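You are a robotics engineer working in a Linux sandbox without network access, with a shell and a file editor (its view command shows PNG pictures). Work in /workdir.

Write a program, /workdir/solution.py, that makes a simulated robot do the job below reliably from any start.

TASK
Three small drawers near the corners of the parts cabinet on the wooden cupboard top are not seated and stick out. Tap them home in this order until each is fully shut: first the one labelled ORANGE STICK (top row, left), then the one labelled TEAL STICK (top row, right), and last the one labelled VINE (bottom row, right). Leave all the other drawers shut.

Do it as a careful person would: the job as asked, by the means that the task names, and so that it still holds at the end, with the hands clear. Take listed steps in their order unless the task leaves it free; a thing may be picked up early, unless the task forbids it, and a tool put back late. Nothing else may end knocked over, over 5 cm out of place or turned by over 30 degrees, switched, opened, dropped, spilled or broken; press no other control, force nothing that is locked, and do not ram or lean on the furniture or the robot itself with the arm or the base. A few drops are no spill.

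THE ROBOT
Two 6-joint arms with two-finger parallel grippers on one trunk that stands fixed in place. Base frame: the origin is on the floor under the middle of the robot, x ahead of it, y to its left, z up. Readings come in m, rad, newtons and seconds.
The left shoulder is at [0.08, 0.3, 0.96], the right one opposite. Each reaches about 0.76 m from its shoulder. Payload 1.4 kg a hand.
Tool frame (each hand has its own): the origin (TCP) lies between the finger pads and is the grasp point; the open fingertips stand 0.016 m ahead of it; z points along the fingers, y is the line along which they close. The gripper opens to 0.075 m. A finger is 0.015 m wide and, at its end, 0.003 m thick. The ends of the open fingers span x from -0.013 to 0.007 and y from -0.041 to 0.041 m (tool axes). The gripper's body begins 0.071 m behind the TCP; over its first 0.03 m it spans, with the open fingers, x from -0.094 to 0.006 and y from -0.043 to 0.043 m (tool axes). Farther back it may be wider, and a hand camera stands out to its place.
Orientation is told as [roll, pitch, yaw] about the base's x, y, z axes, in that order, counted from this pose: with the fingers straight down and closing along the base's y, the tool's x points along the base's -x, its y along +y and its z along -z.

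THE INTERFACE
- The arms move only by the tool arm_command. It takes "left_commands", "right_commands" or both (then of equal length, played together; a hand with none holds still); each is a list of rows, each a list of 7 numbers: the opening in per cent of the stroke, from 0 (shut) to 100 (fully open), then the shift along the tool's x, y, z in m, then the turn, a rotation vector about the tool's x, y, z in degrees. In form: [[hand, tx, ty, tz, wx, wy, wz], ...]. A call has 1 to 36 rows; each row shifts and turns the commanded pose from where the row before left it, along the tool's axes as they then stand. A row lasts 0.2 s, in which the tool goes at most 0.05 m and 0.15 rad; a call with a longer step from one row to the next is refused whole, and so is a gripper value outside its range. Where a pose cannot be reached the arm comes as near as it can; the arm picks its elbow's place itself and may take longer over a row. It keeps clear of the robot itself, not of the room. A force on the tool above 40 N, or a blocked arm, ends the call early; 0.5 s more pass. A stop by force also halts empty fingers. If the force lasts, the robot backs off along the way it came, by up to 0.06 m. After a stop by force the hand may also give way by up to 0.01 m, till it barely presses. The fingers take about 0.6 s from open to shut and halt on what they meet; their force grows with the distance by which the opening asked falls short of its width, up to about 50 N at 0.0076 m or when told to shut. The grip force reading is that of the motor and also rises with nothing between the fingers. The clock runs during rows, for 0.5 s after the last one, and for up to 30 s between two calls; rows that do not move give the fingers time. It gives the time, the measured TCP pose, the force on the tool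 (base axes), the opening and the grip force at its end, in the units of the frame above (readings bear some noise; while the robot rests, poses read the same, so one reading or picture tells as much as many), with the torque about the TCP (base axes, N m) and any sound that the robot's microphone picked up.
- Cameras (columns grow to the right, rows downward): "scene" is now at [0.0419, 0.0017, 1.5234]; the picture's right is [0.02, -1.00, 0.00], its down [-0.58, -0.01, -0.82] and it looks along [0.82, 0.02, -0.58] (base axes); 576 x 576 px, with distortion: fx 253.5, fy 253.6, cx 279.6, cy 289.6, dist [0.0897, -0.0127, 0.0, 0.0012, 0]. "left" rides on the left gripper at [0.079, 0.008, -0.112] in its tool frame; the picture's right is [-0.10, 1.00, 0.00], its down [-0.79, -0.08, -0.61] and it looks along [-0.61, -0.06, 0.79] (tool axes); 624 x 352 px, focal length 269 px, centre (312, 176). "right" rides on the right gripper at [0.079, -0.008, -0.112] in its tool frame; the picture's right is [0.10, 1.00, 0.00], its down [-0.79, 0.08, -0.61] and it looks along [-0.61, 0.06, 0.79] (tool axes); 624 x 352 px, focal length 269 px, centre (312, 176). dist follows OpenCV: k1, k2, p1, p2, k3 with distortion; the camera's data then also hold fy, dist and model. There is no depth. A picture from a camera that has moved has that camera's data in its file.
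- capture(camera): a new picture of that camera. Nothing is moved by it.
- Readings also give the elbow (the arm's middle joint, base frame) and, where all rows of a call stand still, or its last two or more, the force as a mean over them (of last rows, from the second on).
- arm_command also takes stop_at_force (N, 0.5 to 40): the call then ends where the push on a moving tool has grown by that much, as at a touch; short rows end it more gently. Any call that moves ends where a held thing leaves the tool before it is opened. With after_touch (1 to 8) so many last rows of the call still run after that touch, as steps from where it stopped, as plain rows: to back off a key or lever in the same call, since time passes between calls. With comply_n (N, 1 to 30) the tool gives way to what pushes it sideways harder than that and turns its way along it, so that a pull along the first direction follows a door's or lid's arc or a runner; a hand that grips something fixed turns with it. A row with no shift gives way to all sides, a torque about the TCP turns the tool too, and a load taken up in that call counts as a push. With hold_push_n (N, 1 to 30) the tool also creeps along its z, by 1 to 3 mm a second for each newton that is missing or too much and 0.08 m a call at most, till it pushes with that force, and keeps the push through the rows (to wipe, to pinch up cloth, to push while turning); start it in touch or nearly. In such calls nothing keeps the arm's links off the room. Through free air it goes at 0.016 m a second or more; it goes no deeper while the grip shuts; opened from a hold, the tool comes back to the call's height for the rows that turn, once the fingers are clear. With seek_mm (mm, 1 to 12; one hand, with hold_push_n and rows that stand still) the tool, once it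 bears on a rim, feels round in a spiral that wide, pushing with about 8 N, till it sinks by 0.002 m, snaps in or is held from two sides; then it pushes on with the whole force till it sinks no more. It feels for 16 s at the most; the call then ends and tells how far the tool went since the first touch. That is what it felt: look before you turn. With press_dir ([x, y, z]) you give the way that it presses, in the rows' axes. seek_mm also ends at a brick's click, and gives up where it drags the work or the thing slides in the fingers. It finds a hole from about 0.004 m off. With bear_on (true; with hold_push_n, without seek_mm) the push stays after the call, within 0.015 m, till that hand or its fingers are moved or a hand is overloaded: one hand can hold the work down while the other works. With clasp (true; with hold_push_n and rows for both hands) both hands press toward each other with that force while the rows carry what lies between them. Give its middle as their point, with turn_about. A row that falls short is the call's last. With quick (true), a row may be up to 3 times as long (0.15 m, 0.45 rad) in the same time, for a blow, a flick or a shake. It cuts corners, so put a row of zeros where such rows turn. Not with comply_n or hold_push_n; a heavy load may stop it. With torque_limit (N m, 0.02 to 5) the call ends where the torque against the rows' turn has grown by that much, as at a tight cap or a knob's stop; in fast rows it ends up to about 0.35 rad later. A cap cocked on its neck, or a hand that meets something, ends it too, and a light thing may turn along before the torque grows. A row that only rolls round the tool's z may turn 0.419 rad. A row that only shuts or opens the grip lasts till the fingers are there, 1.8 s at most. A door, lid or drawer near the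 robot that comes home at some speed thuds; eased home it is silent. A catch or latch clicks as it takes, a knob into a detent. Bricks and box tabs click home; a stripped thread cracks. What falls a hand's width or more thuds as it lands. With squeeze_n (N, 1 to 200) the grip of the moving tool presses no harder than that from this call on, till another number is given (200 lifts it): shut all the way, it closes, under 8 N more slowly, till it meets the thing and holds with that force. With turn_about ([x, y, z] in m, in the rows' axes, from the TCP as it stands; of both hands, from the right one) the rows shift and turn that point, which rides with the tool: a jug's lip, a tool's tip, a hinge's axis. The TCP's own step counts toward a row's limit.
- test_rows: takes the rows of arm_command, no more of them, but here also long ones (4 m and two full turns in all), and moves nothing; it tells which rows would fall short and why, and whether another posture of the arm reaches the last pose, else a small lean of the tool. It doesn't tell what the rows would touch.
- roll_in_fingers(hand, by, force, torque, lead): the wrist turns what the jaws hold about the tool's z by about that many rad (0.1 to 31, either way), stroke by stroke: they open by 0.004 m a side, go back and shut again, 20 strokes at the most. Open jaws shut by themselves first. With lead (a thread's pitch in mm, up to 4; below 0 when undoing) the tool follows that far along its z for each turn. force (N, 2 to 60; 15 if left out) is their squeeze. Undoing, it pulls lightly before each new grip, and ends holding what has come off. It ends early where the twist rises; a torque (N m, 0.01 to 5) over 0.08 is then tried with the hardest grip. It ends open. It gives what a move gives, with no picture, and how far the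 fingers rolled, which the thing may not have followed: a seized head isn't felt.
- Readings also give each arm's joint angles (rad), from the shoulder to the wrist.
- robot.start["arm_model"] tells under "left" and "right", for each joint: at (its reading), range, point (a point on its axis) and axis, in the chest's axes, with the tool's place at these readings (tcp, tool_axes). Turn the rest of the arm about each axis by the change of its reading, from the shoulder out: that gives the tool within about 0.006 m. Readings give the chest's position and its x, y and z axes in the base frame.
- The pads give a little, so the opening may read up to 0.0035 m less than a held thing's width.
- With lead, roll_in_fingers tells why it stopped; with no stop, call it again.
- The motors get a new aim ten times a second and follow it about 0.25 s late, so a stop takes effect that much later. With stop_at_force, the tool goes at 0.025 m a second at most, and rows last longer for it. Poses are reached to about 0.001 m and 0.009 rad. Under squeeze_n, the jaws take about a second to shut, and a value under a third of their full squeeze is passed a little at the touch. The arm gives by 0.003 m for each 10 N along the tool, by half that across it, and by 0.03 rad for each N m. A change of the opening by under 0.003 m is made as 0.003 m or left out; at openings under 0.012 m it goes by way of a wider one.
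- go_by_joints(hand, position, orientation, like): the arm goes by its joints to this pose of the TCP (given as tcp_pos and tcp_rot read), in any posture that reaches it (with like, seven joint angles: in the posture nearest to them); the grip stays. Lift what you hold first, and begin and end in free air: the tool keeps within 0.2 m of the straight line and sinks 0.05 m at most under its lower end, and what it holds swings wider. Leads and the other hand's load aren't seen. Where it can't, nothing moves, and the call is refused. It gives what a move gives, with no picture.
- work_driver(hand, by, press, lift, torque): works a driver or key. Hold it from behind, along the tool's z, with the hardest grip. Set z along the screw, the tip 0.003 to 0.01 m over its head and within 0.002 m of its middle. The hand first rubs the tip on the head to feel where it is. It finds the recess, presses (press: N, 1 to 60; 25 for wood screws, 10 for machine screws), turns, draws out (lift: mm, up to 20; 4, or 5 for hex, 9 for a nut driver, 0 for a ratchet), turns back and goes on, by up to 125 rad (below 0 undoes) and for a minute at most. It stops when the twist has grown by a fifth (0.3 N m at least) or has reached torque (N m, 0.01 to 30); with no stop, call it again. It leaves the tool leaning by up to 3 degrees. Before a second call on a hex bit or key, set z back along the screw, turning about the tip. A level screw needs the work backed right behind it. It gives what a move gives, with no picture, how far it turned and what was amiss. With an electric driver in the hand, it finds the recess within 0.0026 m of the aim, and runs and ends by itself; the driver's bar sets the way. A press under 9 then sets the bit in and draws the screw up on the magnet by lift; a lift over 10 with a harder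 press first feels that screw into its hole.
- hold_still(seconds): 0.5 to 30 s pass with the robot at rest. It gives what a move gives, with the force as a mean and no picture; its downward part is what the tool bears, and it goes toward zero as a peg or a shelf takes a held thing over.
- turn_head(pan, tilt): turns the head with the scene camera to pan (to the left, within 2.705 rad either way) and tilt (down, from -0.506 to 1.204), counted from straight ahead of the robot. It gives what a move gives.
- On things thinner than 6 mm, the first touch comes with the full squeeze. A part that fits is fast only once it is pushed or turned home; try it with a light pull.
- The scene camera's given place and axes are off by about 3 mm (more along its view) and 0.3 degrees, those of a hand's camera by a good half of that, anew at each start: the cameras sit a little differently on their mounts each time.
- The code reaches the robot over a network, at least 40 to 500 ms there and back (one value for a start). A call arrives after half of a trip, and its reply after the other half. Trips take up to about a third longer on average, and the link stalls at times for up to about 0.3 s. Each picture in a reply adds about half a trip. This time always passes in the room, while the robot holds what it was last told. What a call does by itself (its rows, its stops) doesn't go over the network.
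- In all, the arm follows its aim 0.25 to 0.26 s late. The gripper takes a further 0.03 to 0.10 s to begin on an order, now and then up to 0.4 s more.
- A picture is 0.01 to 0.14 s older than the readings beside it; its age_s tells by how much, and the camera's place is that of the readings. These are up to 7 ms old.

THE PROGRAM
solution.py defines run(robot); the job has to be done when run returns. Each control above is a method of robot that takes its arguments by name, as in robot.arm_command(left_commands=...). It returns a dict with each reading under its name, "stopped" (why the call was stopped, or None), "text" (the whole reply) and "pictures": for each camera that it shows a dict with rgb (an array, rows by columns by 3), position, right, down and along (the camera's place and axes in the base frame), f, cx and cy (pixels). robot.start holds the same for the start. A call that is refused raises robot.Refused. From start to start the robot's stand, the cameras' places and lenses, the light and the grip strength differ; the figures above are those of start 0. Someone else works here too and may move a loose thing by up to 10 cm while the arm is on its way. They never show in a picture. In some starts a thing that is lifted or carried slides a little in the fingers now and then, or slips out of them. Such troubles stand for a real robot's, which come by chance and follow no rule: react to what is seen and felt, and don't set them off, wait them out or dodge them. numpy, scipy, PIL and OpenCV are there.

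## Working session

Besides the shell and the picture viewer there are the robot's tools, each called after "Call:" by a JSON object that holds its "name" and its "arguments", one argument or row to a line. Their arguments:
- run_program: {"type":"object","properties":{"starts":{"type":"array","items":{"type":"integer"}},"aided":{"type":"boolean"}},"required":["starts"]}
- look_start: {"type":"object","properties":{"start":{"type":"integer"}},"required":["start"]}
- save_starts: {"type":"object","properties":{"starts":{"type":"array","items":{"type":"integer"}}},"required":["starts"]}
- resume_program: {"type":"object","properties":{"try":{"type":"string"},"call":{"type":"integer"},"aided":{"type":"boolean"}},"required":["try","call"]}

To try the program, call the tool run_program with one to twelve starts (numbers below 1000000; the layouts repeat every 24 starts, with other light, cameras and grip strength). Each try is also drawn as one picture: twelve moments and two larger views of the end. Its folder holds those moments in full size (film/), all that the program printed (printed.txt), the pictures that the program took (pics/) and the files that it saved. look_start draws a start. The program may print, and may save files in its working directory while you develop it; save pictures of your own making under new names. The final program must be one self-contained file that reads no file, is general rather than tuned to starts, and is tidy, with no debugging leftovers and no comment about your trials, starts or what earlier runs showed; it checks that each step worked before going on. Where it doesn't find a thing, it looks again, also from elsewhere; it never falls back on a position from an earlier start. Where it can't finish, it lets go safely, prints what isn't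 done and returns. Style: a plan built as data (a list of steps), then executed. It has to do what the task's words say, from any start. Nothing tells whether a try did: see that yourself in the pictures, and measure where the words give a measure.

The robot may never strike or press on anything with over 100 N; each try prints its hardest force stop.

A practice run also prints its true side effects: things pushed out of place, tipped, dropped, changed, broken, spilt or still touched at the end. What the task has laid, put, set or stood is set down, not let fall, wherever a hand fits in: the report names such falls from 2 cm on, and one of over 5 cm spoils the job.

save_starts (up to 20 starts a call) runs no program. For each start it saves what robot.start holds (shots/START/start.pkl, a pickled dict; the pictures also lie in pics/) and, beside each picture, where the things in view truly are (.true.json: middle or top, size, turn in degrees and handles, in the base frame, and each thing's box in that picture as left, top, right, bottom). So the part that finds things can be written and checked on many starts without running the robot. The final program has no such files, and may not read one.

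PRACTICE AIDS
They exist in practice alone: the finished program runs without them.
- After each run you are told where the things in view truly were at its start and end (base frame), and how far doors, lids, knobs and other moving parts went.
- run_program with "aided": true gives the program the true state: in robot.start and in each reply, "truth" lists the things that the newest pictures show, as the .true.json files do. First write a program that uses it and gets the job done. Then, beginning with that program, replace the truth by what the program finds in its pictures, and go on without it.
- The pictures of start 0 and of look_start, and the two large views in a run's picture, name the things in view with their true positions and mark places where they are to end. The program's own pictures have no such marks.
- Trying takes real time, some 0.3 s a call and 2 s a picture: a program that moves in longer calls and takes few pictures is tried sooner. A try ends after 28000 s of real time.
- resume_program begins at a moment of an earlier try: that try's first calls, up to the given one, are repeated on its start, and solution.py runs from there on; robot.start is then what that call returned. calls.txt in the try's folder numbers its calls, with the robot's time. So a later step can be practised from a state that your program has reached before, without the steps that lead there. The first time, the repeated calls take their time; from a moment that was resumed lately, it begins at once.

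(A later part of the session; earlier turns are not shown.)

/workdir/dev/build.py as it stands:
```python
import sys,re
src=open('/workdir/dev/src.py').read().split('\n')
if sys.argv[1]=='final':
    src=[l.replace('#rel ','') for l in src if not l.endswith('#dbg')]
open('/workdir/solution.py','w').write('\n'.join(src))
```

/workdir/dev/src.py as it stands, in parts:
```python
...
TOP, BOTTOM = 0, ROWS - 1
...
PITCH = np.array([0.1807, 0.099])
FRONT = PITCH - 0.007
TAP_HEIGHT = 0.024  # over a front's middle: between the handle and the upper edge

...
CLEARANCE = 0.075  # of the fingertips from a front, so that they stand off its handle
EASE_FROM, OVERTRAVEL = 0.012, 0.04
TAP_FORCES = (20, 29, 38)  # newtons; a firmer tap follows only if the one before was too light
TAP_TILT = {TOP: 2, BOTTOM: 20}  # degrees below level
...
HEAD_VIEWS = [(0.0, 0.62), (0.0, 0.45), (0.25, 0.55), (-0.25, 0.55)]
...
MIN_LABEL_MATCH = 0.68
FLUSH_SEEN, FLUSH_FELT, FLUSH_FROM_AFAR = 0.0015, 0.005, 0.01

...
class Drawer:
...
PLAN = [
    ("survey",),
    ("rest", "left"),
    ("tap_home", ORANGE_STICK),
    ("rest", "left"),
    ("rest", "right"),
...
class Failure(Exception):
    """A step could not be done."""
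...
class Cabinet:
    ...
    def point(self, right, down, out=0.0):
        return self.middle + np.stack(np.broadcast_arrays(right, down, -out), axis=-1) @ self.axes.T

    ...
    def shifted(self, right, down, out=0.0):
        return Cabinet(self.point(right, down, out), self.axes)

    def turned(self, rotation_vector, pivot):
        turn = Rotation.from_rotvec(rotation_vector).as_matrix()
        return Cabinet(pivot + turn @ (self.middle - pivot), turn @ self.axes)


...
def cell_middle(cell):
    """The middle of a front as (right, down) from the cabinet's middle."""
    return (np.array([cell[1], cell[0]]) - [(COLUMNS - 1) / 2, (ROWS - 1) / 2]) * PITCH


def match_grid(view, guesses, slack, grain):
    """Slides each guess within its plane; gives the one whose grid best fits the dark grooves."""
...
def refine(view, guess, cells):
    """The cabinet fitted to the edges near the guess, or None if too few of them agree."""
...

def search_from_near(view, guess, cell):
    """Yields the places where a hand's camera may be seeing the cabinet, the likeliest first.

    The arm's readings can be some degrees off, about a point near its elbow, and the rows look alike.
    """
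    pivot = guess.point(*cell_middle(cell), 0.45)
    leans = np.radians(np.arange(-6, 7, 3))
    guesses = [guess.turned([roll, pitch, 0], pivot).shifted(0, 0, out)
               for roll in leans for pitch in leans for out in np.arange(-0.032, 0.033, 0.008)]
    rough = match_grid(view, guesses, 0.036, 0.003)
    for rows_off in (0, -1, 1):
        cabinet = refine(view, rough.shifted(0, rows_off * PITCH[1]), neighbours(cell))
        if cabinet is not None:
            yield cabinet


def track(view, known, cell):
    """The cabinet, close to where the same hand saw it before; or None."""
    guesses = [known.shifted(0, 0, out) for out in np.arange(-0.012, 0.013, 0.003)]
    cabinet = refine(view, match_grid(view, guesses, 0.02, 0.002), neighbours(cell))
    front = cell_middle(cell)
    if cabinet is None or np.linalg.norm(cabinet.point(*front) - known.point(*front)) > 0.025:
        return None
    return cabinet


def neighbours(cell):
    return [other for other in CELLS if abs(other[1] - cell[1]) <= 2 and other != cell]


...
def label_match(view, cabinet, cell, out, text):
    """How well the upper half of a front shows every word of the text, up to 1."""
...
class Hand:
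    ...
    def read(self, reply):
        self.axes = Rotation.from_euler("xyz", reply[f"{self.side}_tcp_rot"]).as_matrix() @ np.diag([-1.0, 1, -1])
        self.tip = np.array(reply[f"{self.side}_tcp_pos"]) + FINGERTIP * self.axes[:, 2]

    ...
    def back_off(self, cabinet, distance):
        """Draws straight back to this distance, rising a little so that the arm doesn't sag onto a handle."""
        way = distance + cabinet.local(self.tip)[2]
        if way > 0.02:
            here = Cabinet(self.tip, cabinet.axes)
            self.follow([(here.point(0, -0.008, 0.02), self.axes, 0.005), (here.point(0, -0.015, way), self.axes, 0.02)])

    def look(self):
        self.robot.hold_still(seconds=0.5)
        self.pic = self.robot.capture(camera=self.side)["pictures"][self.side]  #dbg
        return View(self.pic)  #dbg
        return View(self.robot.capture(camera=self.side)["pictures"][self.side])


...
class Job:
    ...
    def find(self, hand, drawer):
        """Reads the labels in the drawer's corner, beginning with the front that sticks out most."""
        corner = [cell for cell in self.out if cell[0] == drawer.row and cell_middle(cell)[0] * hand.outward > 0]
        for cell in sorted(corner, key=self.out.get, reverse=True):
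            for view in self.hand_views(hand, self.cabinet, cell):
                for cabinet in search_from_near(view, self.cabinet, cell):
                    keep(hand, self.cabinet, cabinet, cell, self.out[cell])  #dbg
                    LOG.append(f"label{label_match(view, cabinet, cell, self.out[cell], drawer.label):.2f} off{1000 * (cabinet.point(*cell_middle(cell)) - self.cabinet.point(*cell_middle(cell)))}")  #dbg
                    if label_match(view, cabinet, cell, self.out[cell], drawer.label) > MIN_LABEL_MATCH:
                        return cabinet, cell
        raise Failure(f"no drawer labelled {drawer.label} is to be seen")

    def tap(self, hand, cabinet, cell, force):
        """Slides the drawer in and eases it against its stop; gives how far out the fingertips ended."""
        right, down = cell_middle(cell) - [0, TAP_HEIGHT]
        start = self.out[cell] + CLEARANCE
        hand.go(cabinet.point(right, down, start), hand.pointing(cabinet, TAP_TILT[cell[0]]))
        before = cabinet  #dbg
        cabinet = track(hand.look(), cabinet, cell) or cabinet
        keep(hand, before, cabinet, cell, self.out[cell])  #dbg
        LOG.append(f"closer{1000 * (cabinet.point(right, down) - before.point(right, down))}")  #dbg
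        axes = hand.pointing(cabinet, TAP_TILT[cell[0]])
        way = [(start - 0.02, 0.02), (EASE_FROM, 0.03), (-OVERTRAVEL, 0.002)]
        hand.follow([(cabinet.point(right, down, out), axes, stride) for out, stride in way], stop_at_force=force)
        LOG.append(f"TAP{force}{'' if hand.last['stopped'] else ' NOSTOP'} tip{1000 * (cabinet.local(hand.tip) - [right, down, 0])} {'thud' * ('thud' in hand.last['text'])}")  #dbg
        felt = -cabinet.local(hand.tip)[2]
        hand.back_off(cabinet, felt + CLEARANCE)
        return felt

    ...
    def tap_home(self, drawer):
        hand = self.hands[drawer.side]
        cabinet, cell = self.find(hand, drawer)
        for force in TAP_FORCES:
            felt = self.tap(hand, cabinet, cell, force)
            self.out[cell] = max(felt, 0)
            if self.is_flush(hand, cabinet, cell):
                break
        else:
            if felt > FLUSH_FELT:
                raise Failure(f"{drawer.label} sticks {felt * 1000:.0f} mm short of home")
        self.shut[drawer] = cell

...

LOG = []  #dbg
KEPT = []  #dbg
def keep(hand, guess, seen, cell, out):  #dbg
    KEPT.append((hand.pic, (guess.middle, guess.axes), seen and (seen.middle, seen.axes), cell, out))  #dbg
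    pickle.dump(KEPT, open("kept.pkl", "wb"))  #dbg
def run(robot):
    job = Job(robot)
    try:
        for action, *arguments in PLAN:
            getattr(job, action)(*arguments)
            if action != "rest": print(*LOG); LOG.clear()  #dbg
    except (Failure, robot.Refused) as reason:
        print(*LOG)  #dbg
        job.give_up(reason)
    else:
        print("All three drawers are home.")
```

Call:
{"name": "run_program", "arguments": {
  "starts": [2,18,20,21]
}}

```text
start 2: the program ran to its end; ended at 89 s after 38 calls; force stops 0; side effects: none; picture: runs/007_start2/film.png
truly, at the start (base frame, m): orange stick drawer middle [0.666, 0.191, 1.224], slid to 0.06 (shut 0.0, open 0.15); teal stick drawer middle [0.666, -0.351, 1.224], slid to 0.06 (shut 0.0, open 0.15); vine drawer middle [0.666, -0.351, 0.927], slid to 0.06 (shut 0.0, open 0.15); tape drawer middle [0.533, -0.38, 0.755], slid to 0.0 (shut 0.0, open 0.27); toner drawer middle [0.533, 0.22, 0.755], slid to 0.0 (shut 0.0, open 0.27); ink cartridge middle [0.52, -0.56, 0.923], turned -90.0 degrees; charcoal stick middle [0.715, -0.346, 0.901], turned -91.0 degrees; dip pens drawer middle [0.726, 0.372, 0.927], slid to 0.0 (shut 0.0, open 0.15); stumps drawer middle [0.726, 0.191, 0.927], slid to 0.0 (shut 0.0, open 0.15); wedges drawer middle [0.726, -0.17, 0.927], slid to 0.0 (shut 0.0, open 0.15); charcoal stick middle [0.747, -0.346, 0.901], turned -91.0 degrees; teal drawer middle [0.726, -0.351, 1.026], slid to 0.0 (shut 0.0, open 0.15); red drawer middle [0.726, 0.372, 1.026], slid to 0.0 (shut 0.0, open 0.15)
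truly, at the end (base frame, m): orange stick drawer middle [0.726, 0.191, 1.224], slid to -0.0 (shut 0.0, open 0.15); teal stick drawer middle [0.726, -0.351, 1.224], slid to -0.0 (shut 0.0, open 0.15); vine drawer middle [0.726, -0.351, 0.927], slid to -0.0 (shut 0.0, open 0.15); toner drawer middle [0.533, 0.22, 0.755], slid to 0.0 (shut 0.0, open 0.27); tape drawer middle [0.533, -0.38, 0.755], slid to 0.0 (shut 0.0, open 0.27); ink cartridge middle [0.52, -0.56, 0.923], turned -90.0 degrees; teal drawer middle [0.726, -0.351, 1.026], slid to 0.0 (shut 0.0, open 0.15); red drawer middle [0.726, 0.372, 1.026], slid to 0.0 (shut 0.0, open 0.15); dip pens drawer middle [0.726, 0.372, 0.927], slid to 0.0 (shut 0.0, open 0.15); orange drawer middle [0.726, 0.191, 1.026], slid to 0.0 (shut 0.0, open 0.15); stumps drawer middle [0.726, 0.191, 0.927], slid to 0.0 (shut 0.0, open 0.15); green drawer middle [0.726, -0.17, 1.026], slid to 0.0 (shut 0.0, open 0.15); pink drawer middle [0.726, -0.351, 1.125], slid to -0.0 (shut 0.0, open 0.15); wedges drawer middle [0.726, -0.17, 0.927], slid to 0.0 (shut 0.0, open 0.15)
truly, parts that move: orange stick drawer slides from 0 (shut) to 150 (open) mm: 60 at the start, -0 to 60 on the way, -0 at the end; teal stick drawer slides from 0 (shut) to 150 (open) mm: 60 at the start, -0 to 60 on the way, -0 at the end; vine drawer slides from 0 (shut) to 150 (open) mm: 60 at the start, -0 to 60 on the way, -0 at the end; tape drawer slides from 0 (shut) to 270 (open) mm: 0 at the start, 0 to 0 on the way, 0 at the end; toner drawer slides from 0 (shut) to 270 (open) mm: 0 at the start, 0 to 0 on the way, 0 at the end; dip pens drawer slides from 0 (shut) to 150 (open) mm: 0 at the start, 0 to 0 on the way, 0 at the end; stumps drawer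 slides from 0 (shut) to 150 (open) mm: 0 at the start, 0 to 0 on the way, 0 at the end; wedges drawer slides from 0 (shut) to 150 (open) mm: 0 at the start, 0 to 0 on the way, 0 at the end
sup297 out{(0, 1): 52, (0, 4): 52, (3, 4): 52}
sup126 label0.84 off[-6.3  4.8 26.4] sup93 closer[ 2.4 -3.3 -3. ] TAP20 tip[-0.6  2.8 -0.6] thud sup135 proud-0.1
sup97 label0.87 off[-10.1  -1.1  34.3] sup81 closer[ 5.3  7.4 -4.7] TAP20 tip[ 2.  -4.  -0.4] thud sup113 proud0.0
sup137 label0.90 off[10.3  6.9 34.1] sup94 closer[-8.7 -3.2 -7. ] TAP20 tip[-0.3  4.3 -0.7] thud sup134 proud0.2
sup375 out{}
All three drawers are home.

start 18: the program ran to its end; ended at 90 s after 38 calls; force stops 0; side effects: none; picture: runs/007_start18/film.png
truly, at the start (base frame, m): orange stick drawer middle [0.666, 0.241, 1.224], slid to 0.06 (shut 0.0, open 0.15); teal stick drawer middle [0.666, -0.301, 1.224], slid to 0.06 (shut 0.0, open 0.15); vine drawer middle [0.666, -0.301, 0.927], slid to 0.06 (shut 0.0, open 0.15); tape drawer middle [0.533, -0.33, 0.755], slid to 0.0 (shut 0.0, open 0.27); toner drawer middle [0.533, 0.27, 0.755], slid to 0.0 (shut 0.0, open 0.27); ink cartridge middle [0.52, -0.51, 0.923], turned -90.0 degrees; charcoal stick middle [0.715, -0.296, 0.901], turned -91.0 degrees; stumps drawer middle [0.726, 0.241, 0.927], slid to 0.0 (shut 0.0, open 0.15); dip pens drawer middle [0.726, 0.422, 0.927], slid to 0.0 (shut 0.0, open 0.15); charcoal stick middle [0.747, -0.296, 0.901], turned -91.0 degrees; teal drawer middle [0.726, -0.301, 1.026], slid to 0.0 (shut 0.0, open 0.15); orange drawer middle [0.726, 0.241, 1.026], slid to 0.0 (shut 0.0, open 0.15)
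truly, at the end (base frame, m): orange stick drawer middle [0.726, 0.241, 1.224], slid to -0.0 (shut 0.0, open 0.15); teal stick drawer middle [0.726, -0.301, 1.224], slid to -0.0 (shut 0.0, open 0.15); vine drawer middle [0.726, -0.301, 0.927], slid to -0.0 (shut 0.0, open 0.15); ink cartridge middle [0.52, -0.51, 0.923], turned -90.0 degrees; tape drawer middle [0.533, -0.33, 0.755], slid to 0.0 (shut 0.0, open 0.27); toner drawer middle [0.533, 0.27, 0.755], slid to 0.0 (shut 0.0, open 0.27); teal drawer middle [0.726, -0.301, 1.026], slid to 0.0 (shut 0.0, open 0.15); orange drawer middle [0.726, 0.241, 1.026], slid to 0.0 (shut 0.0, open 0.15); stumps drawer middle [0.726, 0.241, 0.927], slid to 0.0 (shut 0.0, open 0.15); pink drawer middle [0.726, -0.301, 1.125], slid to -0.0 (shut 0.0, open 0.15); red drawer middle [0.726, 0.422, 1.026], slid to 0.0 (shut 0.0, open 0.15)
truly, parts that move: orange stick drawer slides from 0 (shut) to 150 (open) mm: 60 at the start, -0 to 60 on the way, -0 at the end; teal stick drawer slides from 0 (shut) to 150 (open) mm: 60 at the start, -0 to 60 on the way, -0 at the end; vine drawer slides from 0 (shut) to 150 (open) mm: 60 at the start, -0 to 60 on the way, -0 at the end; tape drawer slides from 0 (shut) to 270 (open) mm: 0 at the start, 0 to 0 on the way, 0 at the end; toner drawer slides from 0 (shut) to 270 (open) mm: 0 at the start, 0 to 0 on the way, 0 at the end; stumps drawer slides from 0 (shut) to 150 (open) mm: 0 at the start, 0 to 0 on the way, 0 at the end; dip pens drawer slides from 0 (shut) to 150 (open) mm: 0 at the start, 0 to 0 on the way, 0 at the end; teal drawer slides from 0 (shut) to 150 (open) mm: 0 at the start, 0 to 0 on the way, 0 at the end
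sup300 out{(0, 1): 51, (0, 4): 52, (3, 4): 50}
sup129 label0.80 off[ 13.5   1.4 -29.7] sup102 closer[-0.1  1.6  7.7] TAP20 tip[-0.2 -7.5 -2.2] thud sup130 proud-0.1
sup94 label0.86 off[ 16.3   9.3 -24.4] sup81 closer[0.3 2.3 3.2] TAP20 tip[-1.3 -3.3 -5.6] thud sup109 proud-0.1
sup99 label0.42 off[ 7.9 11.4 75. ] sup70 label0.64 off[ 12.7   9.  173.9] sup129 label0.85 off[  3.   13.6 -23.7] sup98 closer[ 7.7 -4.6  1.2] TAP20 tip[-0.9 -2.1 -4.5] thud sup128 proud0.2
sup381 out{}
All three drawers are home.

start 20: the program ran to its end; ended at 81 s after 38 calls; force stops 0; side effects: none; picture: runs/007_start20/film.png
truly, at the start (base frame, m): orange stick drawer middle [0.666, 0.241, 1.224], slid to 0.06 (shut 0.0, open 0.15); teal stick drawer middle [0.666, -0.301, 1.224], slid to 0.06 (shut 0.0, open 0.15); vine drawer middle [0.666, -0.301, 0.927], slid to 0.06 (shut 0.0, open 0.15); toner drawer middle [0.533, 0.27, 0.755], slid to 0.0 (shut 0.0, open 0.27); tape drawer middle [0.533, -0.33, 0.755], slid to 0.0 (shut 0.0, open 0.27); ink cartridge middle [0.52, -0.51, 0.923], turned -90.0 degrees; charcoal stick middle [0.715, -0.296, 0.901], turned -91.0 degrees; stumps drawer middle [0.726, 0.241, 0.927], slid to 0.0 (shut 0.0, open 0.15); dip pens drawer middle [0.726, 0.422, 0.927], slid to 0.0 (shut 0.0, open 0.15); charcoal stick middle [0.747, -0.296, 0.901], turned -91.0 degrees; teal drawer middle [0.726, -0.301, 1.026], slid to 0.0 (shut 0.0, open 0.15); orange drawer middle [0.726, 0.241, 1.026], slid to 0.0 (shut 0.0, open 0.15)
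truly, at the end (base frame, m): orange stick drawer middle [0.726, 0.241, 1.224], slid to -0.0 (shut 0.0, open 0.15); teal stick drawer middle [0.726, -0.301, 1.224], slid to -0.0 (shut 0.0, open 0.15); vine drawer middle [0.726, -0.301, 0.927], slid to -0.0 (shut 0.0, open 0.15); ink cartridge middle [0.52, -0.51, 0.923], turned -90.0 degrees; toner drawer middle [0.533, 0.27, 0.755], slid to 0.0 (shut 0.0, open 0.27); tape drawer middle [0.533, -0.33, 0.755], slid to 0.0 (shut 0.0, open 0.27); teal drawer middle [0.726, -0.301, 1.026], slid to 0.0 (shut 0.0, open 0.15); orange drawer middle [0.726, 0.241, 1.026], slid to 0.0 (shut 0.0, open 0.15); stumps drawer middle [0.726, 0.241, 0.927], slid to 0.0 (shut 0.0, open 0.15); pink drawer middle [0.726, -0.301, 1.125], slid to -0.0 (shut 0.0, open 0.15); red drawer middle [0.726, 0.422, 1.026], slid to 0.0 (shut 0.0, open 0.15); dip pens drawer middle [0.726, 0.422, 0.927], slid to 0.0 (shut 0.0, open 0.15)
truly, parts that move: orange stick drawer slides from 0 (shut) to 150 (open) mm: 60 at the start, -0 to 60 on the way, -0 at the end; teal stick drawer slides from 0 (shut) to 150 (open) mm: 60 at the start, -0 to 60 on the way, -0 at the end; vine drawer slides from 0 (shut) to 150 (open) mm: 60 at the start, -0 to 60 on the way, -0 at the end; toner drawer slides from 0 (shut) to 270 (open) mm: 0 at the start, 0 to 0 on the way, 0 at the end; tape drawer slides from 0 (shut) to 270 (open) mm: 0 at the start, 0 to 0 on the way, 0 at the end; stumps drawer slides from 0 (shut) to 150 (open) mm: 0 at the start, 0 to 0 on the way, 0 at the end; dip pens drawer slides from 0 (shut) to 150 (open) mm: 0 at the start, 0 to 0 on the way, 0 at the end; teal drawer slides from 0 (shut) to 150 (open) mm: 0 at the start, 0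 to 0 on the way, 0 at the end
sup278 out{(0, 1): 52, (0, 4): 53, (3, 4): 50}
sup124 label0.81 off[-4.6  3.3 18.1] sup94 closer[ 1.8 -9.7 -5.4] TAP20 tip[-2.   0.2 -1.6] thud sup136 proud-0.0
sup107 label0.88 off[  7.5   7.8 -12. ] sup81 closer[ 2.4 -0.5  0.7] TAP20 tip[ 2.  -2.9 -4.1]  sup114 proud-0.2
sup134 label0.88 off[  0.9  12.7 -12. ] sup100 closer[ 5.6 -7.8 -1.8] TAP20 tip[ 0.8  0.2 -2.8]  sup131 proud0.1
sup360 out{}
All three drawers are home.

start 21: the program ran to its end; ended at 96 s after 38 calls; force stops 0; side effects: none; picture: runs/007_start21/film.png
truly, at the start (base frame, m): orange stick drawer middle [0.666, 0.191, 1.224], slid to 0.06 (shut 0.0, open 0.15); teal stick drawer middle [0.666, -0.351, 1.224], slid to 0.06 (shut 0.0, open 0.15); vine drawer middle [0.666, -0.351, 0.927], slid to 0.06 (shut 0.0, open 0.15); tape drawer middle [0.533, -0.38, 0.755], slid to 0.0 (shut 0.0, open 0.27); toner drawer middle [0.533, 0.22, 0.755], slid to 0.0 (shut 0.0, open 0.27); ink cartridge middle [0.52, -0.56, 0.923], turned -90.0 degrees; charcoal stick middle [0.715, -0.346, 0.901], turned -91.0 degrees; dip pens drawer middle [0.726, 0.372, 0.927], slid to 0.0 (shut 0.0, open 0.15); stumps drawer middle [0.726, 0.191, 0.927], slid to 0.0 (shut 0.0, open 0.15); wedges drawer middle [0.726, -0.17, 0.927], slid to 0.0 (shut 0.0, open 0.15); charcoal stick middle [0.747, -0.346, 0.901], turned -91.0 degrees; teal drawer middle [0.726, -0.351, 1.026], slid to 0.0 (shut 0.0, open 0.15); red drawer middle [0.726, 0.372, 1.026], slid to 0.0 (shut 0.0, open 0.15)
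truly, at the end (base frame, m): orange stick drawer middle [0.726, 0.191, 1.224], slid to -0.0 (shut 0.0, open 0.15); teal stick drawer middle [0.726, -0.351, 1.224], slid to -0.0 (shut 0.0, open 0.15); vine drawer middle [0.726, -0.351, 0.927], slid to -0.0 (shut 0.0, open 0.15); tape drawer middle [0.533, -0.38, 0.755], slid to 0.0 (shut 0.0, open 0.27); ink cartridge middle [0.52, -0.56, 0.923], turned -90.0 degrees; toner drawer middle [0.533, 0.22, 0.755], slid to 0.0 (shut 0.0, open 0.27); teal drawer middle [0.726, -0.351, 1.026], slid to 0.0 (shut 0.0, open 0.15); red drawer middle [0.726, 0.372, 1.026], slid to 0.0 (shut 0.0, open 0.15); dip pens drawer middle [0.726, 0.372, 0.927], slid to 0.0 (shut 0.0, open 0.15); orange drawer middle [0.726, 0.191, 1.026], slid to 0.0 (shut 0.0, open 0.15); green drawer middle [0.726, -0.17, 1.026], slid to 0.0 (shut 0.0, open 0.15); pink drawer middle [0.726, -0.351, 1.125], slid to -0.0 (shut 0.0, open 0.15); stumps drawer middle [0.726, 0.191, 0.927], slid to 0.0 (shut 0.0, open 0.15)
truly, parts that move: orange stick drawer slides from 0 (shut) to 150 (open) mm: 60 at the start, -0 to 60 on the way, -0 at the end; teal stick drawer slides from 0 (shut) to 150 (open) mm: 60 at the start, -0 to 60 on the way, -0 at the end; vine drawer slides from 0 (shut) to 150 (open) mm: 60 at the start, -0 to 60 on the way, -0 at the end; tape drawer slides from 0 (shut) to 270 (open) mm: 0 at the start, 0 to 0 on the way, 0 at the end; toner drawer slides from 0 (shut) to 270 (open) mm: 0 at the start, 0 to 0 on the way, 0 at the end; dip pens drawer slides from 0 (shut) to 150 (open) mm: 0 at the start, 0 to 0 on the way, 0 at the end; stumps drawer slides from 0 (shut) to 150 (open) mm: 0 at the start, 0 to 0 on the way, 0 at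 the end; wedges drawer slides from 0 (shut) to 150 (open) mm: 0 at the start, 0 to 0 on the way, 0 at the end
sup306 out{(0, 1): 53, (0, 4): 53, (3, 4): 51}
sup121 label0.83 off[ 11.1   2.3 -14.8] sup90 closer[-2.4 -1.1  5.1] TAP20 tip[ 2.6 -7.1 -0.5] thud sup132 proud-0.2
sup100 label0.90 off[  0.2 -10.   12. ] sup79 closer[-0.7  6.6 -0.3] TAP20 tip[-0.3 -2.6 -4.4] thud sup107 proud0.0
sup113 label0.89 off[  6.8 -10.7  10.8] sup90 closer[-3.9  6.  -0.6] TAP20 tip[ 0.6  4.3 -4.6] thud sup133 proud0.1
sup385 out{}
All three drawers are home.
```

```bash
cd /workdir && python - <<'E'
s=open('dev/src.py').read()
a=s.index('def search_from_near('); b=s.index('def neighbours(')
s=s[:a]+'''def search_from_near(view, guess, cell):
    """The places where a hand's camera may be seeing the cabinet; there can be two, as rows look alike.

    The search allows for the arm's readings being some degrees off, about a point near its elbow.
    """
    pivot = guess.point(*cell_middle(cell), 0.45)
    leans = np.radians(np.arange(-6, 7, 3))
    guesses = [guess.turned([roll, pitch, 0], pivot).shifted(0, 0, out)
               for roll in leans for pitch in leans for out in np.arange(-0.032, 0.033, 0.008)]
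    rough = match_grid(view, guesses, 0.036, 0.003)
    fits = [refine(view, rough.shifted(0, rows * PITCH[1]), neighbours(cell)) for rows in (-1, 0, 1)]
    return [cabinet for cabinet in fits if cabinet and apart(cabinet, guess, cell) < PITCH[1]]


def track(view, known, cell):
    """The cabinet, close to where the same hand saw it before; or None."""
    guesses = [known.shifted(0, 0, out) for out in np.arange(-0.012, 0.013, 0.003)]
    cabinet = refine(view, match_grid(view, guesses, 0.02, 0.002), neighbours(cell))
    return cabinet if cabinet and apart(cabinet, known, cell) < 0.025 else None


def apart(one, other, cell):
    return np.linalg.norm(one.point(*cell_middle(cell)) - other.point(*cell_middle(cell)))


'''+s[b:]
a=s.index('                for cabinet in search_from_near('); b=s.index('        raise Failure(f"no drawer labelled')
s=s[:a]+'''                places = search_from_near(view, self.cabinet, cell)
                matches = [label_match(view, place, cell, self.out[cell], drawer.label) for place in places]
                LOG.append("label" + "/".join(f"{m:.2f}" for m in matches))  #dbg
                keep(hand, self.cabinet, places[np.argmax(matches)] if places else None, cell, self.out[cell])  #dbg
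                if max(matches, default=0) > MIN_LABEL_MATCH:
                    LOG.append(f"off{1000 * (places[np.argmax(matches)].point(*cell_middle(cell)) - self.cabinet.point(*cell_middle(cell)))}")  #dbg
                    return places[np.argmax(matches)], cell
'''+s[b:]
s=s.replace("        hand.back_off(cabinet, felt + CLEARANCE)\n","        if AT: hand.look(); keep(hand, cabinet, None, cell, 0)  #dbg\n        hand.back_off(cabinet, start)\n")
s=s.replace("            self.out[cell] = max(felt, 0)\n","")
s=s.replace("0.0015, 0.005, 0.01","0.0015, 0.008, 0.01")
s=s.replace("LOG = []  #dbg","LOG = []  #dbg\nAT = False  #dbg")
open('dev/src.py','w').write(s)
E
python dev/build.py dev
python - <<'E'
s=open('/workdir/solution.py').read()
s=s.replace("AT = False","AT = True").replace("TAP_FORCES = (20, 29, 38)","TAP_FORCES = (8, 12, 29, 38)")
open('/workdir/solution.py','w').write(s)
E
```

```text
(no output)
```

Call:
{"name": "run_program", "arguments": {
  "starts": [2,18]
}}

```text
start 2: the program ran to its end; ended at 202 s after 115 calls; force stops 0; side effects: none; picture: runs/008_start2/film.png
truly, at the start (base frame, m): orange stick drawer middle [0.666, 0.191, 1.224], slid to 0.06 (shut 0.0, open 0.15); teal stick drawer middle [0.666, -0.351, 1.224], slid to 0.06 (shut 0.0, open 0.15); vine drawer middle [0.666, -0.351, 0.927], slid to 0.06 (shut 0.0, open 0.15); tape drawer middle [0.533, -0.38, 0.755], slid to 0.0 (shut 0.0, open 0.27); toner drawer middle [0.533, 0.22, 0.755], slid to 0.0 (shut 0.0, open 0.27); ink cartridge middle [0.52, -0.56, 0.923], turned -90.0 degrees; charcoal stick middle [0.715, -0.346, 0.901], turned -91.0 degrees; dip pens drawer middle [0.726, 0.372, 0.927], slid to 0.0 (shut 0.0, open 0.15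); stumps drawer middle [0.726, 0.191, 0.927], slid to 0.0 (shut 0.0, open 0.15); wedges drawer middle [0.726, -0.17, 0.927], slid to 0.0 (shut 0.0, open 0.15); charcoal stick middle [0.747, -0.346, 0.901], turned -91.0 degrees; teal drawer middle [0.726, -0.351, 1.026], slid to 0.0 (shut 0.0, open 0.15); red drawer middle [0.726, 0.372, 1.026], slid to 0.0 (shut 0.0, open 0.15)
truly, at the end (base frame, m): orange stick drawer middle [0.726, 0.191, 1.224], slid to -0.0 (shut 0.0, open 0.15); teal stick drawer middle [0.726, -0.351, 1.224], slid to -0.0 (shut 0.0, open 0.15); vine drawer middle [0.726, -0.351, 0.927], slid to -0.0 (shut 0.0, open 0.15); toner drawer middle [0.533, 0.22, 0.755], slid to 0.0 (shut 0.0, open 0.27); tape drawer middle [0.533, -0.38, 0.755], slid to 0.0 (shut 0.0, open 0.27); ink cartridge middle [0.52, -0.56, 0.923], turned -90.0 degrees; teal drawer middle [0.726, -0.351, 1.026], slid to 0.0 (shut 0.0, open 0.15); red drawer middle [0.726, 0.372, 1.026], slid to 0.0 (shut 0.0, open 0.15); dip pens drawer middle [0.726, 0.372, 0.927], slid to 0.0 (shut 0.0, open 0.15); orange drawer middle [0.726, 0.191, 1.026], slid to 0.0 (shut 0.0, open 0.15); stumps drawer middle [0.726, 0.191, 0.927], slid to 0.0 (shut 0.0, open 0.15); green drawer middle [0.726, -0.17, 1.026], slid to 0.0 (shut 0.0, open 0.15); pink drawer middle [0.726, -0.351, 1.125], slid to -0.0 (shut 0.0, open 0.15); wedges drawer middle [0.726, -0.17, 0.927], slid to 0.0 (shut 0.0, open 0.15)
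truly, parts that move: orange stick drawer slides from 0 (shut) to 150 (open) mm: 60 at the start, -0 to 60 on the way, -0 at the end; teal stick drawer slides from 0 (shut) to 150 (open) mm: 60 at the start, -0 to 60 on the way, -0 at the end; vine drawer slides from 0 (shut) to 150 (open) mm: 60 at the start, -0 to 60 on the way, -0 at the end; tape drawer slides from 0 (shut) to 270 (open) mm: 0 at the start, 0 to 0 on the way, 0 at the end; toner drawer slides from 0 (shut) to 270 (open) mm: 0 at the start, 0 to 0 on the way, 0 at the end; dip pens drawer slides from 0 (shut) to 150 (open) mm: 0 at the start, 0 to 0 on the way, 0 at the end; stumps drawer slides from 0 (shut) to 150 (open) mm: 0 at the start, 0 to 0 on the way, 0 at the end; wedges drawer slides from 0 (shut) to 150 (open) mm: 0 at the start, 0 to 0 on the way, 0 at the end
sup297 out{(0, 1): 52, (0, 4): 52, (3, 4): 52}
sup93 sup125 sup85 label0.84/0.49 off[-6.3  4.9 26.4] sup92 closer[ 2.9 -3.2 -3.4] TAP8 tip[  2.2  -3.3 -59.8]  sup127 proudnan sup120 proudnan sup124 proudnan sup97 closer[ 2.9 -3.4 -2.7] TAP12 tip[  1.6  -3.9 -11.5]  sup129 proudnan sup124 proud9.3 sup107 closer[ 3.7 -1.4 -3.4] TAP29 tip[-1.1  9.3 -1.3]  sup131 proud-0.2
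sup91 sup100 sup58 label0.89/0.48 off[-10.   -0.7  33.9] sup81 closer[ 4.6  6.7 -4.1] TAP8 tip[  0.8  -7.8 -59.8]  sup106 proudnan sup91 proudnan sup97 proudnan sup78 closer[ 4.1  6.2 -4. ] TAP12 tip[ 2.3 -4.5 -6.4]  sup111 proud5.7 sup94 closer[ 4.8  6.4 -4.6] TAP29 tip[ 2.9 -0.3  0.4] thud sup111 proud0.1
sup107 sup134 sup89 label0.89/0.51 off[10.   7.  33.9] sup93 closer[-8.6 -2.8 -6.5] TAP8 tip[ -0.    2.9 -59.6]  sup128 proudnan sup108 proudnan sup134 proudnan sup93 closer[-8.6 -3.1 -6.6] TAP12 tip[ 1.7  2.3 -0.4] thud sup139 proud0.2
sup375 out{}
All three drawers are home.

start 18: the program ran to its end; ended at 204 s after 118 calls; force stops 0; side effects: none; picture: runs/008_start18/film.png
truly, at the start (base frame, m): orange stick drawer middle [0.666, 0.241, 1.224], slid to 0.06 (shut 0.0, open 0.15); teal stick drawer middle [0.666, -0.301, 1.224], slid to 0.06 (shut 0.0, open 0.15); vine drawer middle [0.666, -0.301, 0.927], slid to 0.06 (shut 0.0, open 0.15); tape drawer middle [0.533, -0.33, 0.755], slid to 0.0 (shut 0.0, open 0.27); toner drawer middle [0.533, 0.27, 0.755], slid to 0.0 (shut 0.0, open 0.27); ink cartridge middle [0.52, -0.51, 0.923], turned -90.0 degrees; charcoal stick middle [0.715, -0.296, 0.901], turned -91.0 degrees; stumps drawer middle [0.726, 0.241, 0.927], slid to 0.0 (shut 0.0, open 0.15); dip pens drawer middle [0.726, 0.422, 0.927], slid to 0.0 (shut 0.0, open 0.15); charcoal stick middle [0.747, -0.296, 0.901], turned -91.0 degrees; teal drawer middle [0.726, -0.301, 1.026], slid to 0.0 (shut 0.0, open 0.15); orange drawer middle [0.726, 0.241, 1.026], slid to 0.0 (shut 0.0, open 0.15)
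truly, at the end (base frame, m): orange stick drawer middle [0.726, 0.241, 1.224], slid to -0.0 (shut 0.0, open 0.15); teal stick drawer middle [0.726, -0.301, 1.224], slid to -0.0 (shut 0.0, open 0.15); vine drawer middle [0.726, -0.301, 0.927], slid to -0.0 (shut 0.0, open 0.15); ink cartridge middle [0.52, -0.51, 0.923], turned -90.0 degrees; tape drawer middle [0.533, -0.33, 0.755], slid to 0.0 (shut 0.0, open 0.27); toner drawer middle [0.533, 0.27, 0.755], slid to 0.0 (shut 0.0, open 0.27); teal drawer middle [0.726, -0.301, 1.026], slid to 0.0 (shut 0.0, open 0.15); orange drawer middle [0.726, 0.241, 1.026], slid to 0.0 (shut 0.0, open 0.15); stumps drawer middle [0.726, 0.241, 0.927], slid to 0.0 (shut 0.0, open 0.15); pink drawer middle [0.726, -0.301, 1.125], slid to -0.0 (shut 0.0, open 0.15)
truly, parts that move: orange stick drawer slides from 0 (shut) to 150 (open) mm: 60 at the start, -0 to 60 on the way, -0 at the end; teal stick drawer slides from 0 (shut) to 150 (open) mm: 60 at the start, -0 to 60 on the way, -0 at the end; vine drawer slides from 0 (shut) to 150 (open) mm: 60 at the start, -0 to 60 on the way, -0 at the end; tape drawer slides from 0 (shut) to 270 (open) mm: 0 at the start, 0 to 0 on the way, 0 at the end; toner drawer slides from 0 (shut) to 270 (open) mm: 0 at the start, 0 to 0 on the way, 0 at the end; stumps drawer slides from 0 (shut) to 150 (open) mm: 0 at the start, 0 to 0 on the way, 0 at the end; dip pens drawer slides from 0 (shut) to 150 (open) mm: 0 at the start, 0 to 0 on the way, 0 at the end; teal drawer slides from 0 (shut) to 150 (open) mm: 0 at the start, 0 to 0 on the way, 0 at the end
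sup300 out{(0, 1): 51, (0, 4): 52, (3, 4): 50}
sup80 sup125 sup103 label0.38/0.80 off[ 13.4   1.4 -29.7] sup101 closer[-0.   1.1  7.5] TAP8 tip[  1.9  -4.9 -58.3]  sup125 proudnan sup114 proudnan sup116 proudnan sup103 closer[0.2 1.4 7.2] TAP12 tip[ 1.1 -8.9 -2.2] thud sup129 proud-0.1
sup80 sup100 sup74 label0.44/0.89 off[ 16.7   9.1 -24.6] sup83 closer[-0.   2.8  3.4] TAP8 tip[ -2.5  -1.  -63.5]  sup101 proudnan sup90 proudnan sup94 proudnan sup84 closer[-0.4  2.4  3.3] TAP12 tip[ 0.3 -7.3 -7.4]  sup109 proud2.3 sup96 closer[-0.2  2.5  3.1] TAP29 tip[-3.1 -6.1 -6.4]  sup111 proud-0.1
sup67 sup96 sup125 label0.42/0.87 off[  2.8  13.5 -23.8] sup98 closer[ 7.9 -4.1  1.2] TAP8 tip[ -1.4   4.1 -63.3]  sup122 proudnan sup108 proudnan sup129 proudnan sup99 closer[ 8.4 -4.3  1.6] TAP12 tip[ -1.3   3.7 -59.5]  sup118 proudnan sup106 proudnan sup131 proudnan sup97 closer[ 8.  -4.3  1.4] TAP29 tip[-2.1 -1.  -4.7] thud sup124 proud0.2
sup380 out{}
All three drawers are home.
```

```bash
cd /workdir && python - <<'E'
import pickle,numpy as np,cv2
rows=[]
for st in (2,18):
    K=pickle.load(open(f'runs/008_start{st}/kept.pkl','rb')); last={}
    for p,g,s,cell,out in K:
        if s is None and out==0: last[cell]=p
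    rows.append(np.hstack([p['rgb'][:300,110:520,::-1] for p in last.values()]))
cv2.imwrite('pics/k.png',np.vstack(rows))
E
```

```text
(no output)
```

View /workdir/pics/k.png

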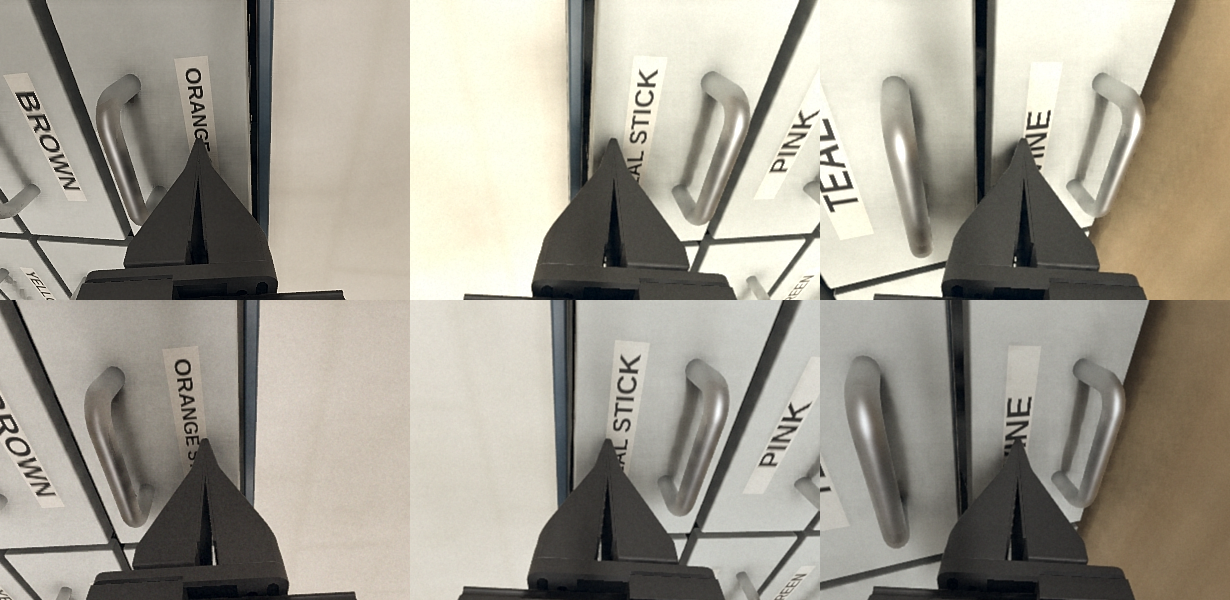

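View /workdir/runs/007_start21/film.png

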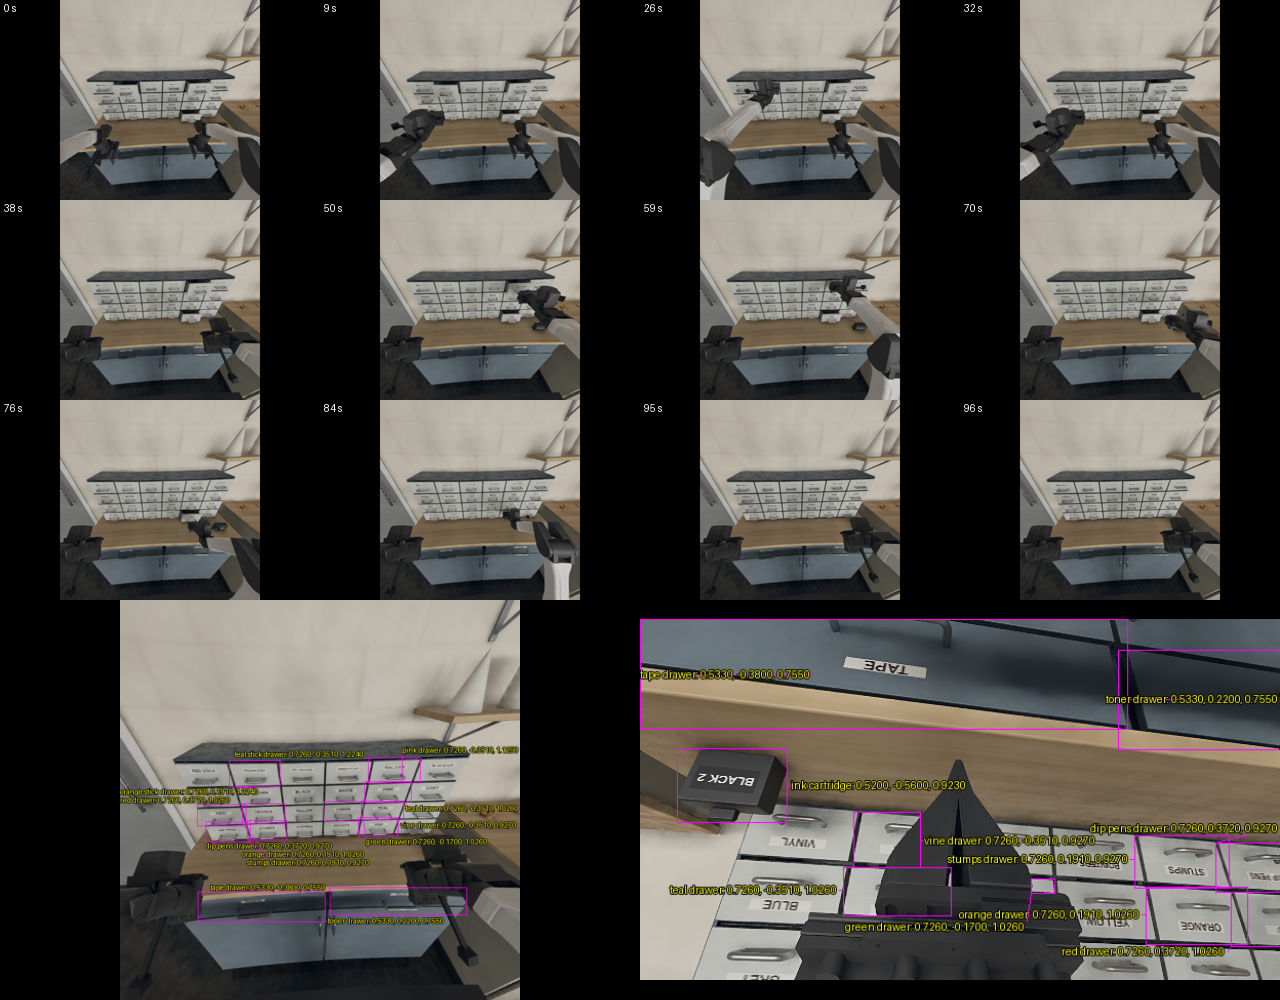

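```bash
cd /workdir && sed -i 's/^TAP_HEIGHT = 0.024/TAP_HEIGHT = 0.021/' dev/src.py && python dev/build.py dev && python - <<'E'
s=open('/workdir/solution.py').read()
s=s.replace('''    job = Job(robot)
''','''    robot.start["pictures"]["scene"]["rgb"] = robot.start["pictures"]["scene"]["rgb"] * 0 + 90
    HEAD_VIEWS.insert(0, HEAD_VIEWS.pop(2)); HEAD_VIEWS.insert(0, (1.6, 0.3))
    job = Job(robot)
    job.shut[VINE] = (3, 4); PLAN.remove(("tap_home", VINE)); PLAN.append(("tap_home", Drawer("WAX CRAYON", BOTTOM, "right")))
''')
open('/workdir/solution.py','w').write(s)
E
```

```text
(no output)
```

Call:
{"name": "run_program", "arguments": {
  "starts": [4]
}}

```text
start 4: the program ran to its end; ended at 168 s after 72 calls; force stops 0; side effects: none; picture: runs/009_start4/film.png
truly, at the start (base frame, m): orange stick drawer middle [0.666, 0.241, 1.224], slid to 0.06 (shut 0.0, open 0.15); teal stick drawer middle [0.666, -0.301, 1.224], slid to 0.06 (shut 0.0, open 0.15); vine drawer middle [0.666, -0.301, 0.927], slid to 0.06 (shut 0.0, open 0.15); toner drawer middle [0.533, 0.27, 0.755], slid to 0.0 (shut 0.0, open 0.27); tape drawer middle [0.533, -0.33, 0.755], slid to 0.0 (shut 0.0, open 0.27); ink cartridge middle [0.52, -0.51, 0.923], turned -90.0 degrees; charcoal stick middle [0.715, -0.296, 0.901], turned -91.0 degrees; stumps drawer middle [0.726, 0.241, 0.927], slid to 0.0 (shut 0.0, open 0.15); dip pens drawer middle [0.726, 0.422, 0.927], slid to 0.0 (shut 0.0, open 0.15); charcoal stick middle [0.747, -0.296, 0.901], turned -91.0 degrees; teal drawer middle [0.726, -0.301, 1.026], slid to 0.0 (shut 0.0, open 0.15); orange drawer middle [0.726, 0.241, 1.026], slid to 0.0 (shut 0.0, open 0.15)
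truly, at the end (base frame, m): orange stick drawer middle [0.726, 0.241, 1.224], slid to -0.0 (shut 0.0, open 0.15); teal stick drawer middle [0.726, -0.301, 1.224], slid to -0.0 (shut 0.0, open 0.15); vine drawer middle [0.726, -0.301, 0.927], slid to -0.0 (shut 0.0, open 0.15); ink cartridge middle [0.52, -0.51, 0.923], turned -90.0 degrees; toner drawer middle [0.533, 0.27, 0.755], slid to 0.0 (shut 0.0, open 0.27); tape drawer middle [0.533, -0.33, 0.755], slid to 0.0 (shut 0.0, open 0.27); teal drawer middle [0.726, -0.301, 1.026], slid to 0.0 (shut 0.0, open 0.15); orange drawer middle [0.726, 0.241, 1.026], slid to 0.0 (shut 0.0, open 0.15); stumps drawer middle [0.726, 0.241, 0.927], slid to 0.0 (shut 0.0, open 0.15); red drawer middle [0.726, 0.422, 1.026], slid to 0.0 (shut 0.0, open 0.15); dip pens drawer middle [0.726, 0.422, 0.927], slid to 0.0 (shut 0.0, open 0.15); pink drawer middle [0.726, -0.301, 1.125], slid to -0.0 (shut 0.0, open 0.15)
truly, parts that move: orange stick drawer slides from 0 (shut) to 150 (open) mm: 60 at the start, -0 to 60 on the way, -0 at the end; teal stick drawer slides from 0 (shut) to 150 (open) mm: 60 at the start, -0 to 60 on the way, -0 at the end; vine drawer slides from 0 (shut) to 150 (open) mm: 60 at the start, -0 to 60 on the way, -0 at the end; toner drawer slides from 0 (shut) to 270 (open) mm: 0 at the start, 0 to 0 on the way, 0 at the end; tape drawer slides from 0 (shut) to 270 (open) mm: 0 at the start, 0 to 0 on the way, 0 at the end; stumps drawer slides from 0 (shut) to 150 (open) mm: 0 at the start, 0 to 0 on the way, 0 at the end; dip pens drawer slides from 0 (shut) to 150 (open) mm: 0 at the start, 0 to 0 on the way, 0 at the end; teal drawer slides from 0 (shut) to 150 (open) mm: 0 at the start, 0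 to 0 on the way, 0 at the end
sup0 sup0 sup297 out{(0, 1): 52, (0, 4): 51, (3, 4): 50}
sup91 sup130 sup91 label0.81/0.49 off[-12.3  -2.2  29.4] sup98 closer[ 3.7  2.5 -2.8] TAP20 tip[ 2.  -0.1  1.1] thud sup132 proud-0.1
sup91 sup104 sup67 label0.88/0.47 off[-0.9 -6.8  0.6] sup79 closer[-1.4  6.7 -1.6] TAP20 tip[-2.9 -1.8  4.4] thud sup113 proud-0.1
sup353 out{(3, 4): 50} sup109 sup135 sup84 label0.89/0.45 off[ 0.1 -4.2  1.6] sup97 closer[-3.9  4.3 -0.1] TAP20 tip[-3.3  3.7  5.3]  sup141 proud0.2
sup108 sup140 sup105 label0.35/0.39 sup106 sup124 sup87 label0.33/0.40 sup123 sup154 sup112 label0.35/0.36 sup108 sup140 sup108 label0.36/0.35 sup111 sup123 sup87 label0.38/0.37 sup123 sup154 sup116 label0.37/0.32 sup98 sup122 sup88 label0.35/0.40 sup94 sup122 sup85 label0.36/0.40 sup103 sup127 sup92 label0.35/0.41
Stopped: no drawer labelled WAX CRAYON is to be seen. Not done: the last check.
```

```bash
cd /workdir && python dev/build.py dev
```

```text
(no output)
```

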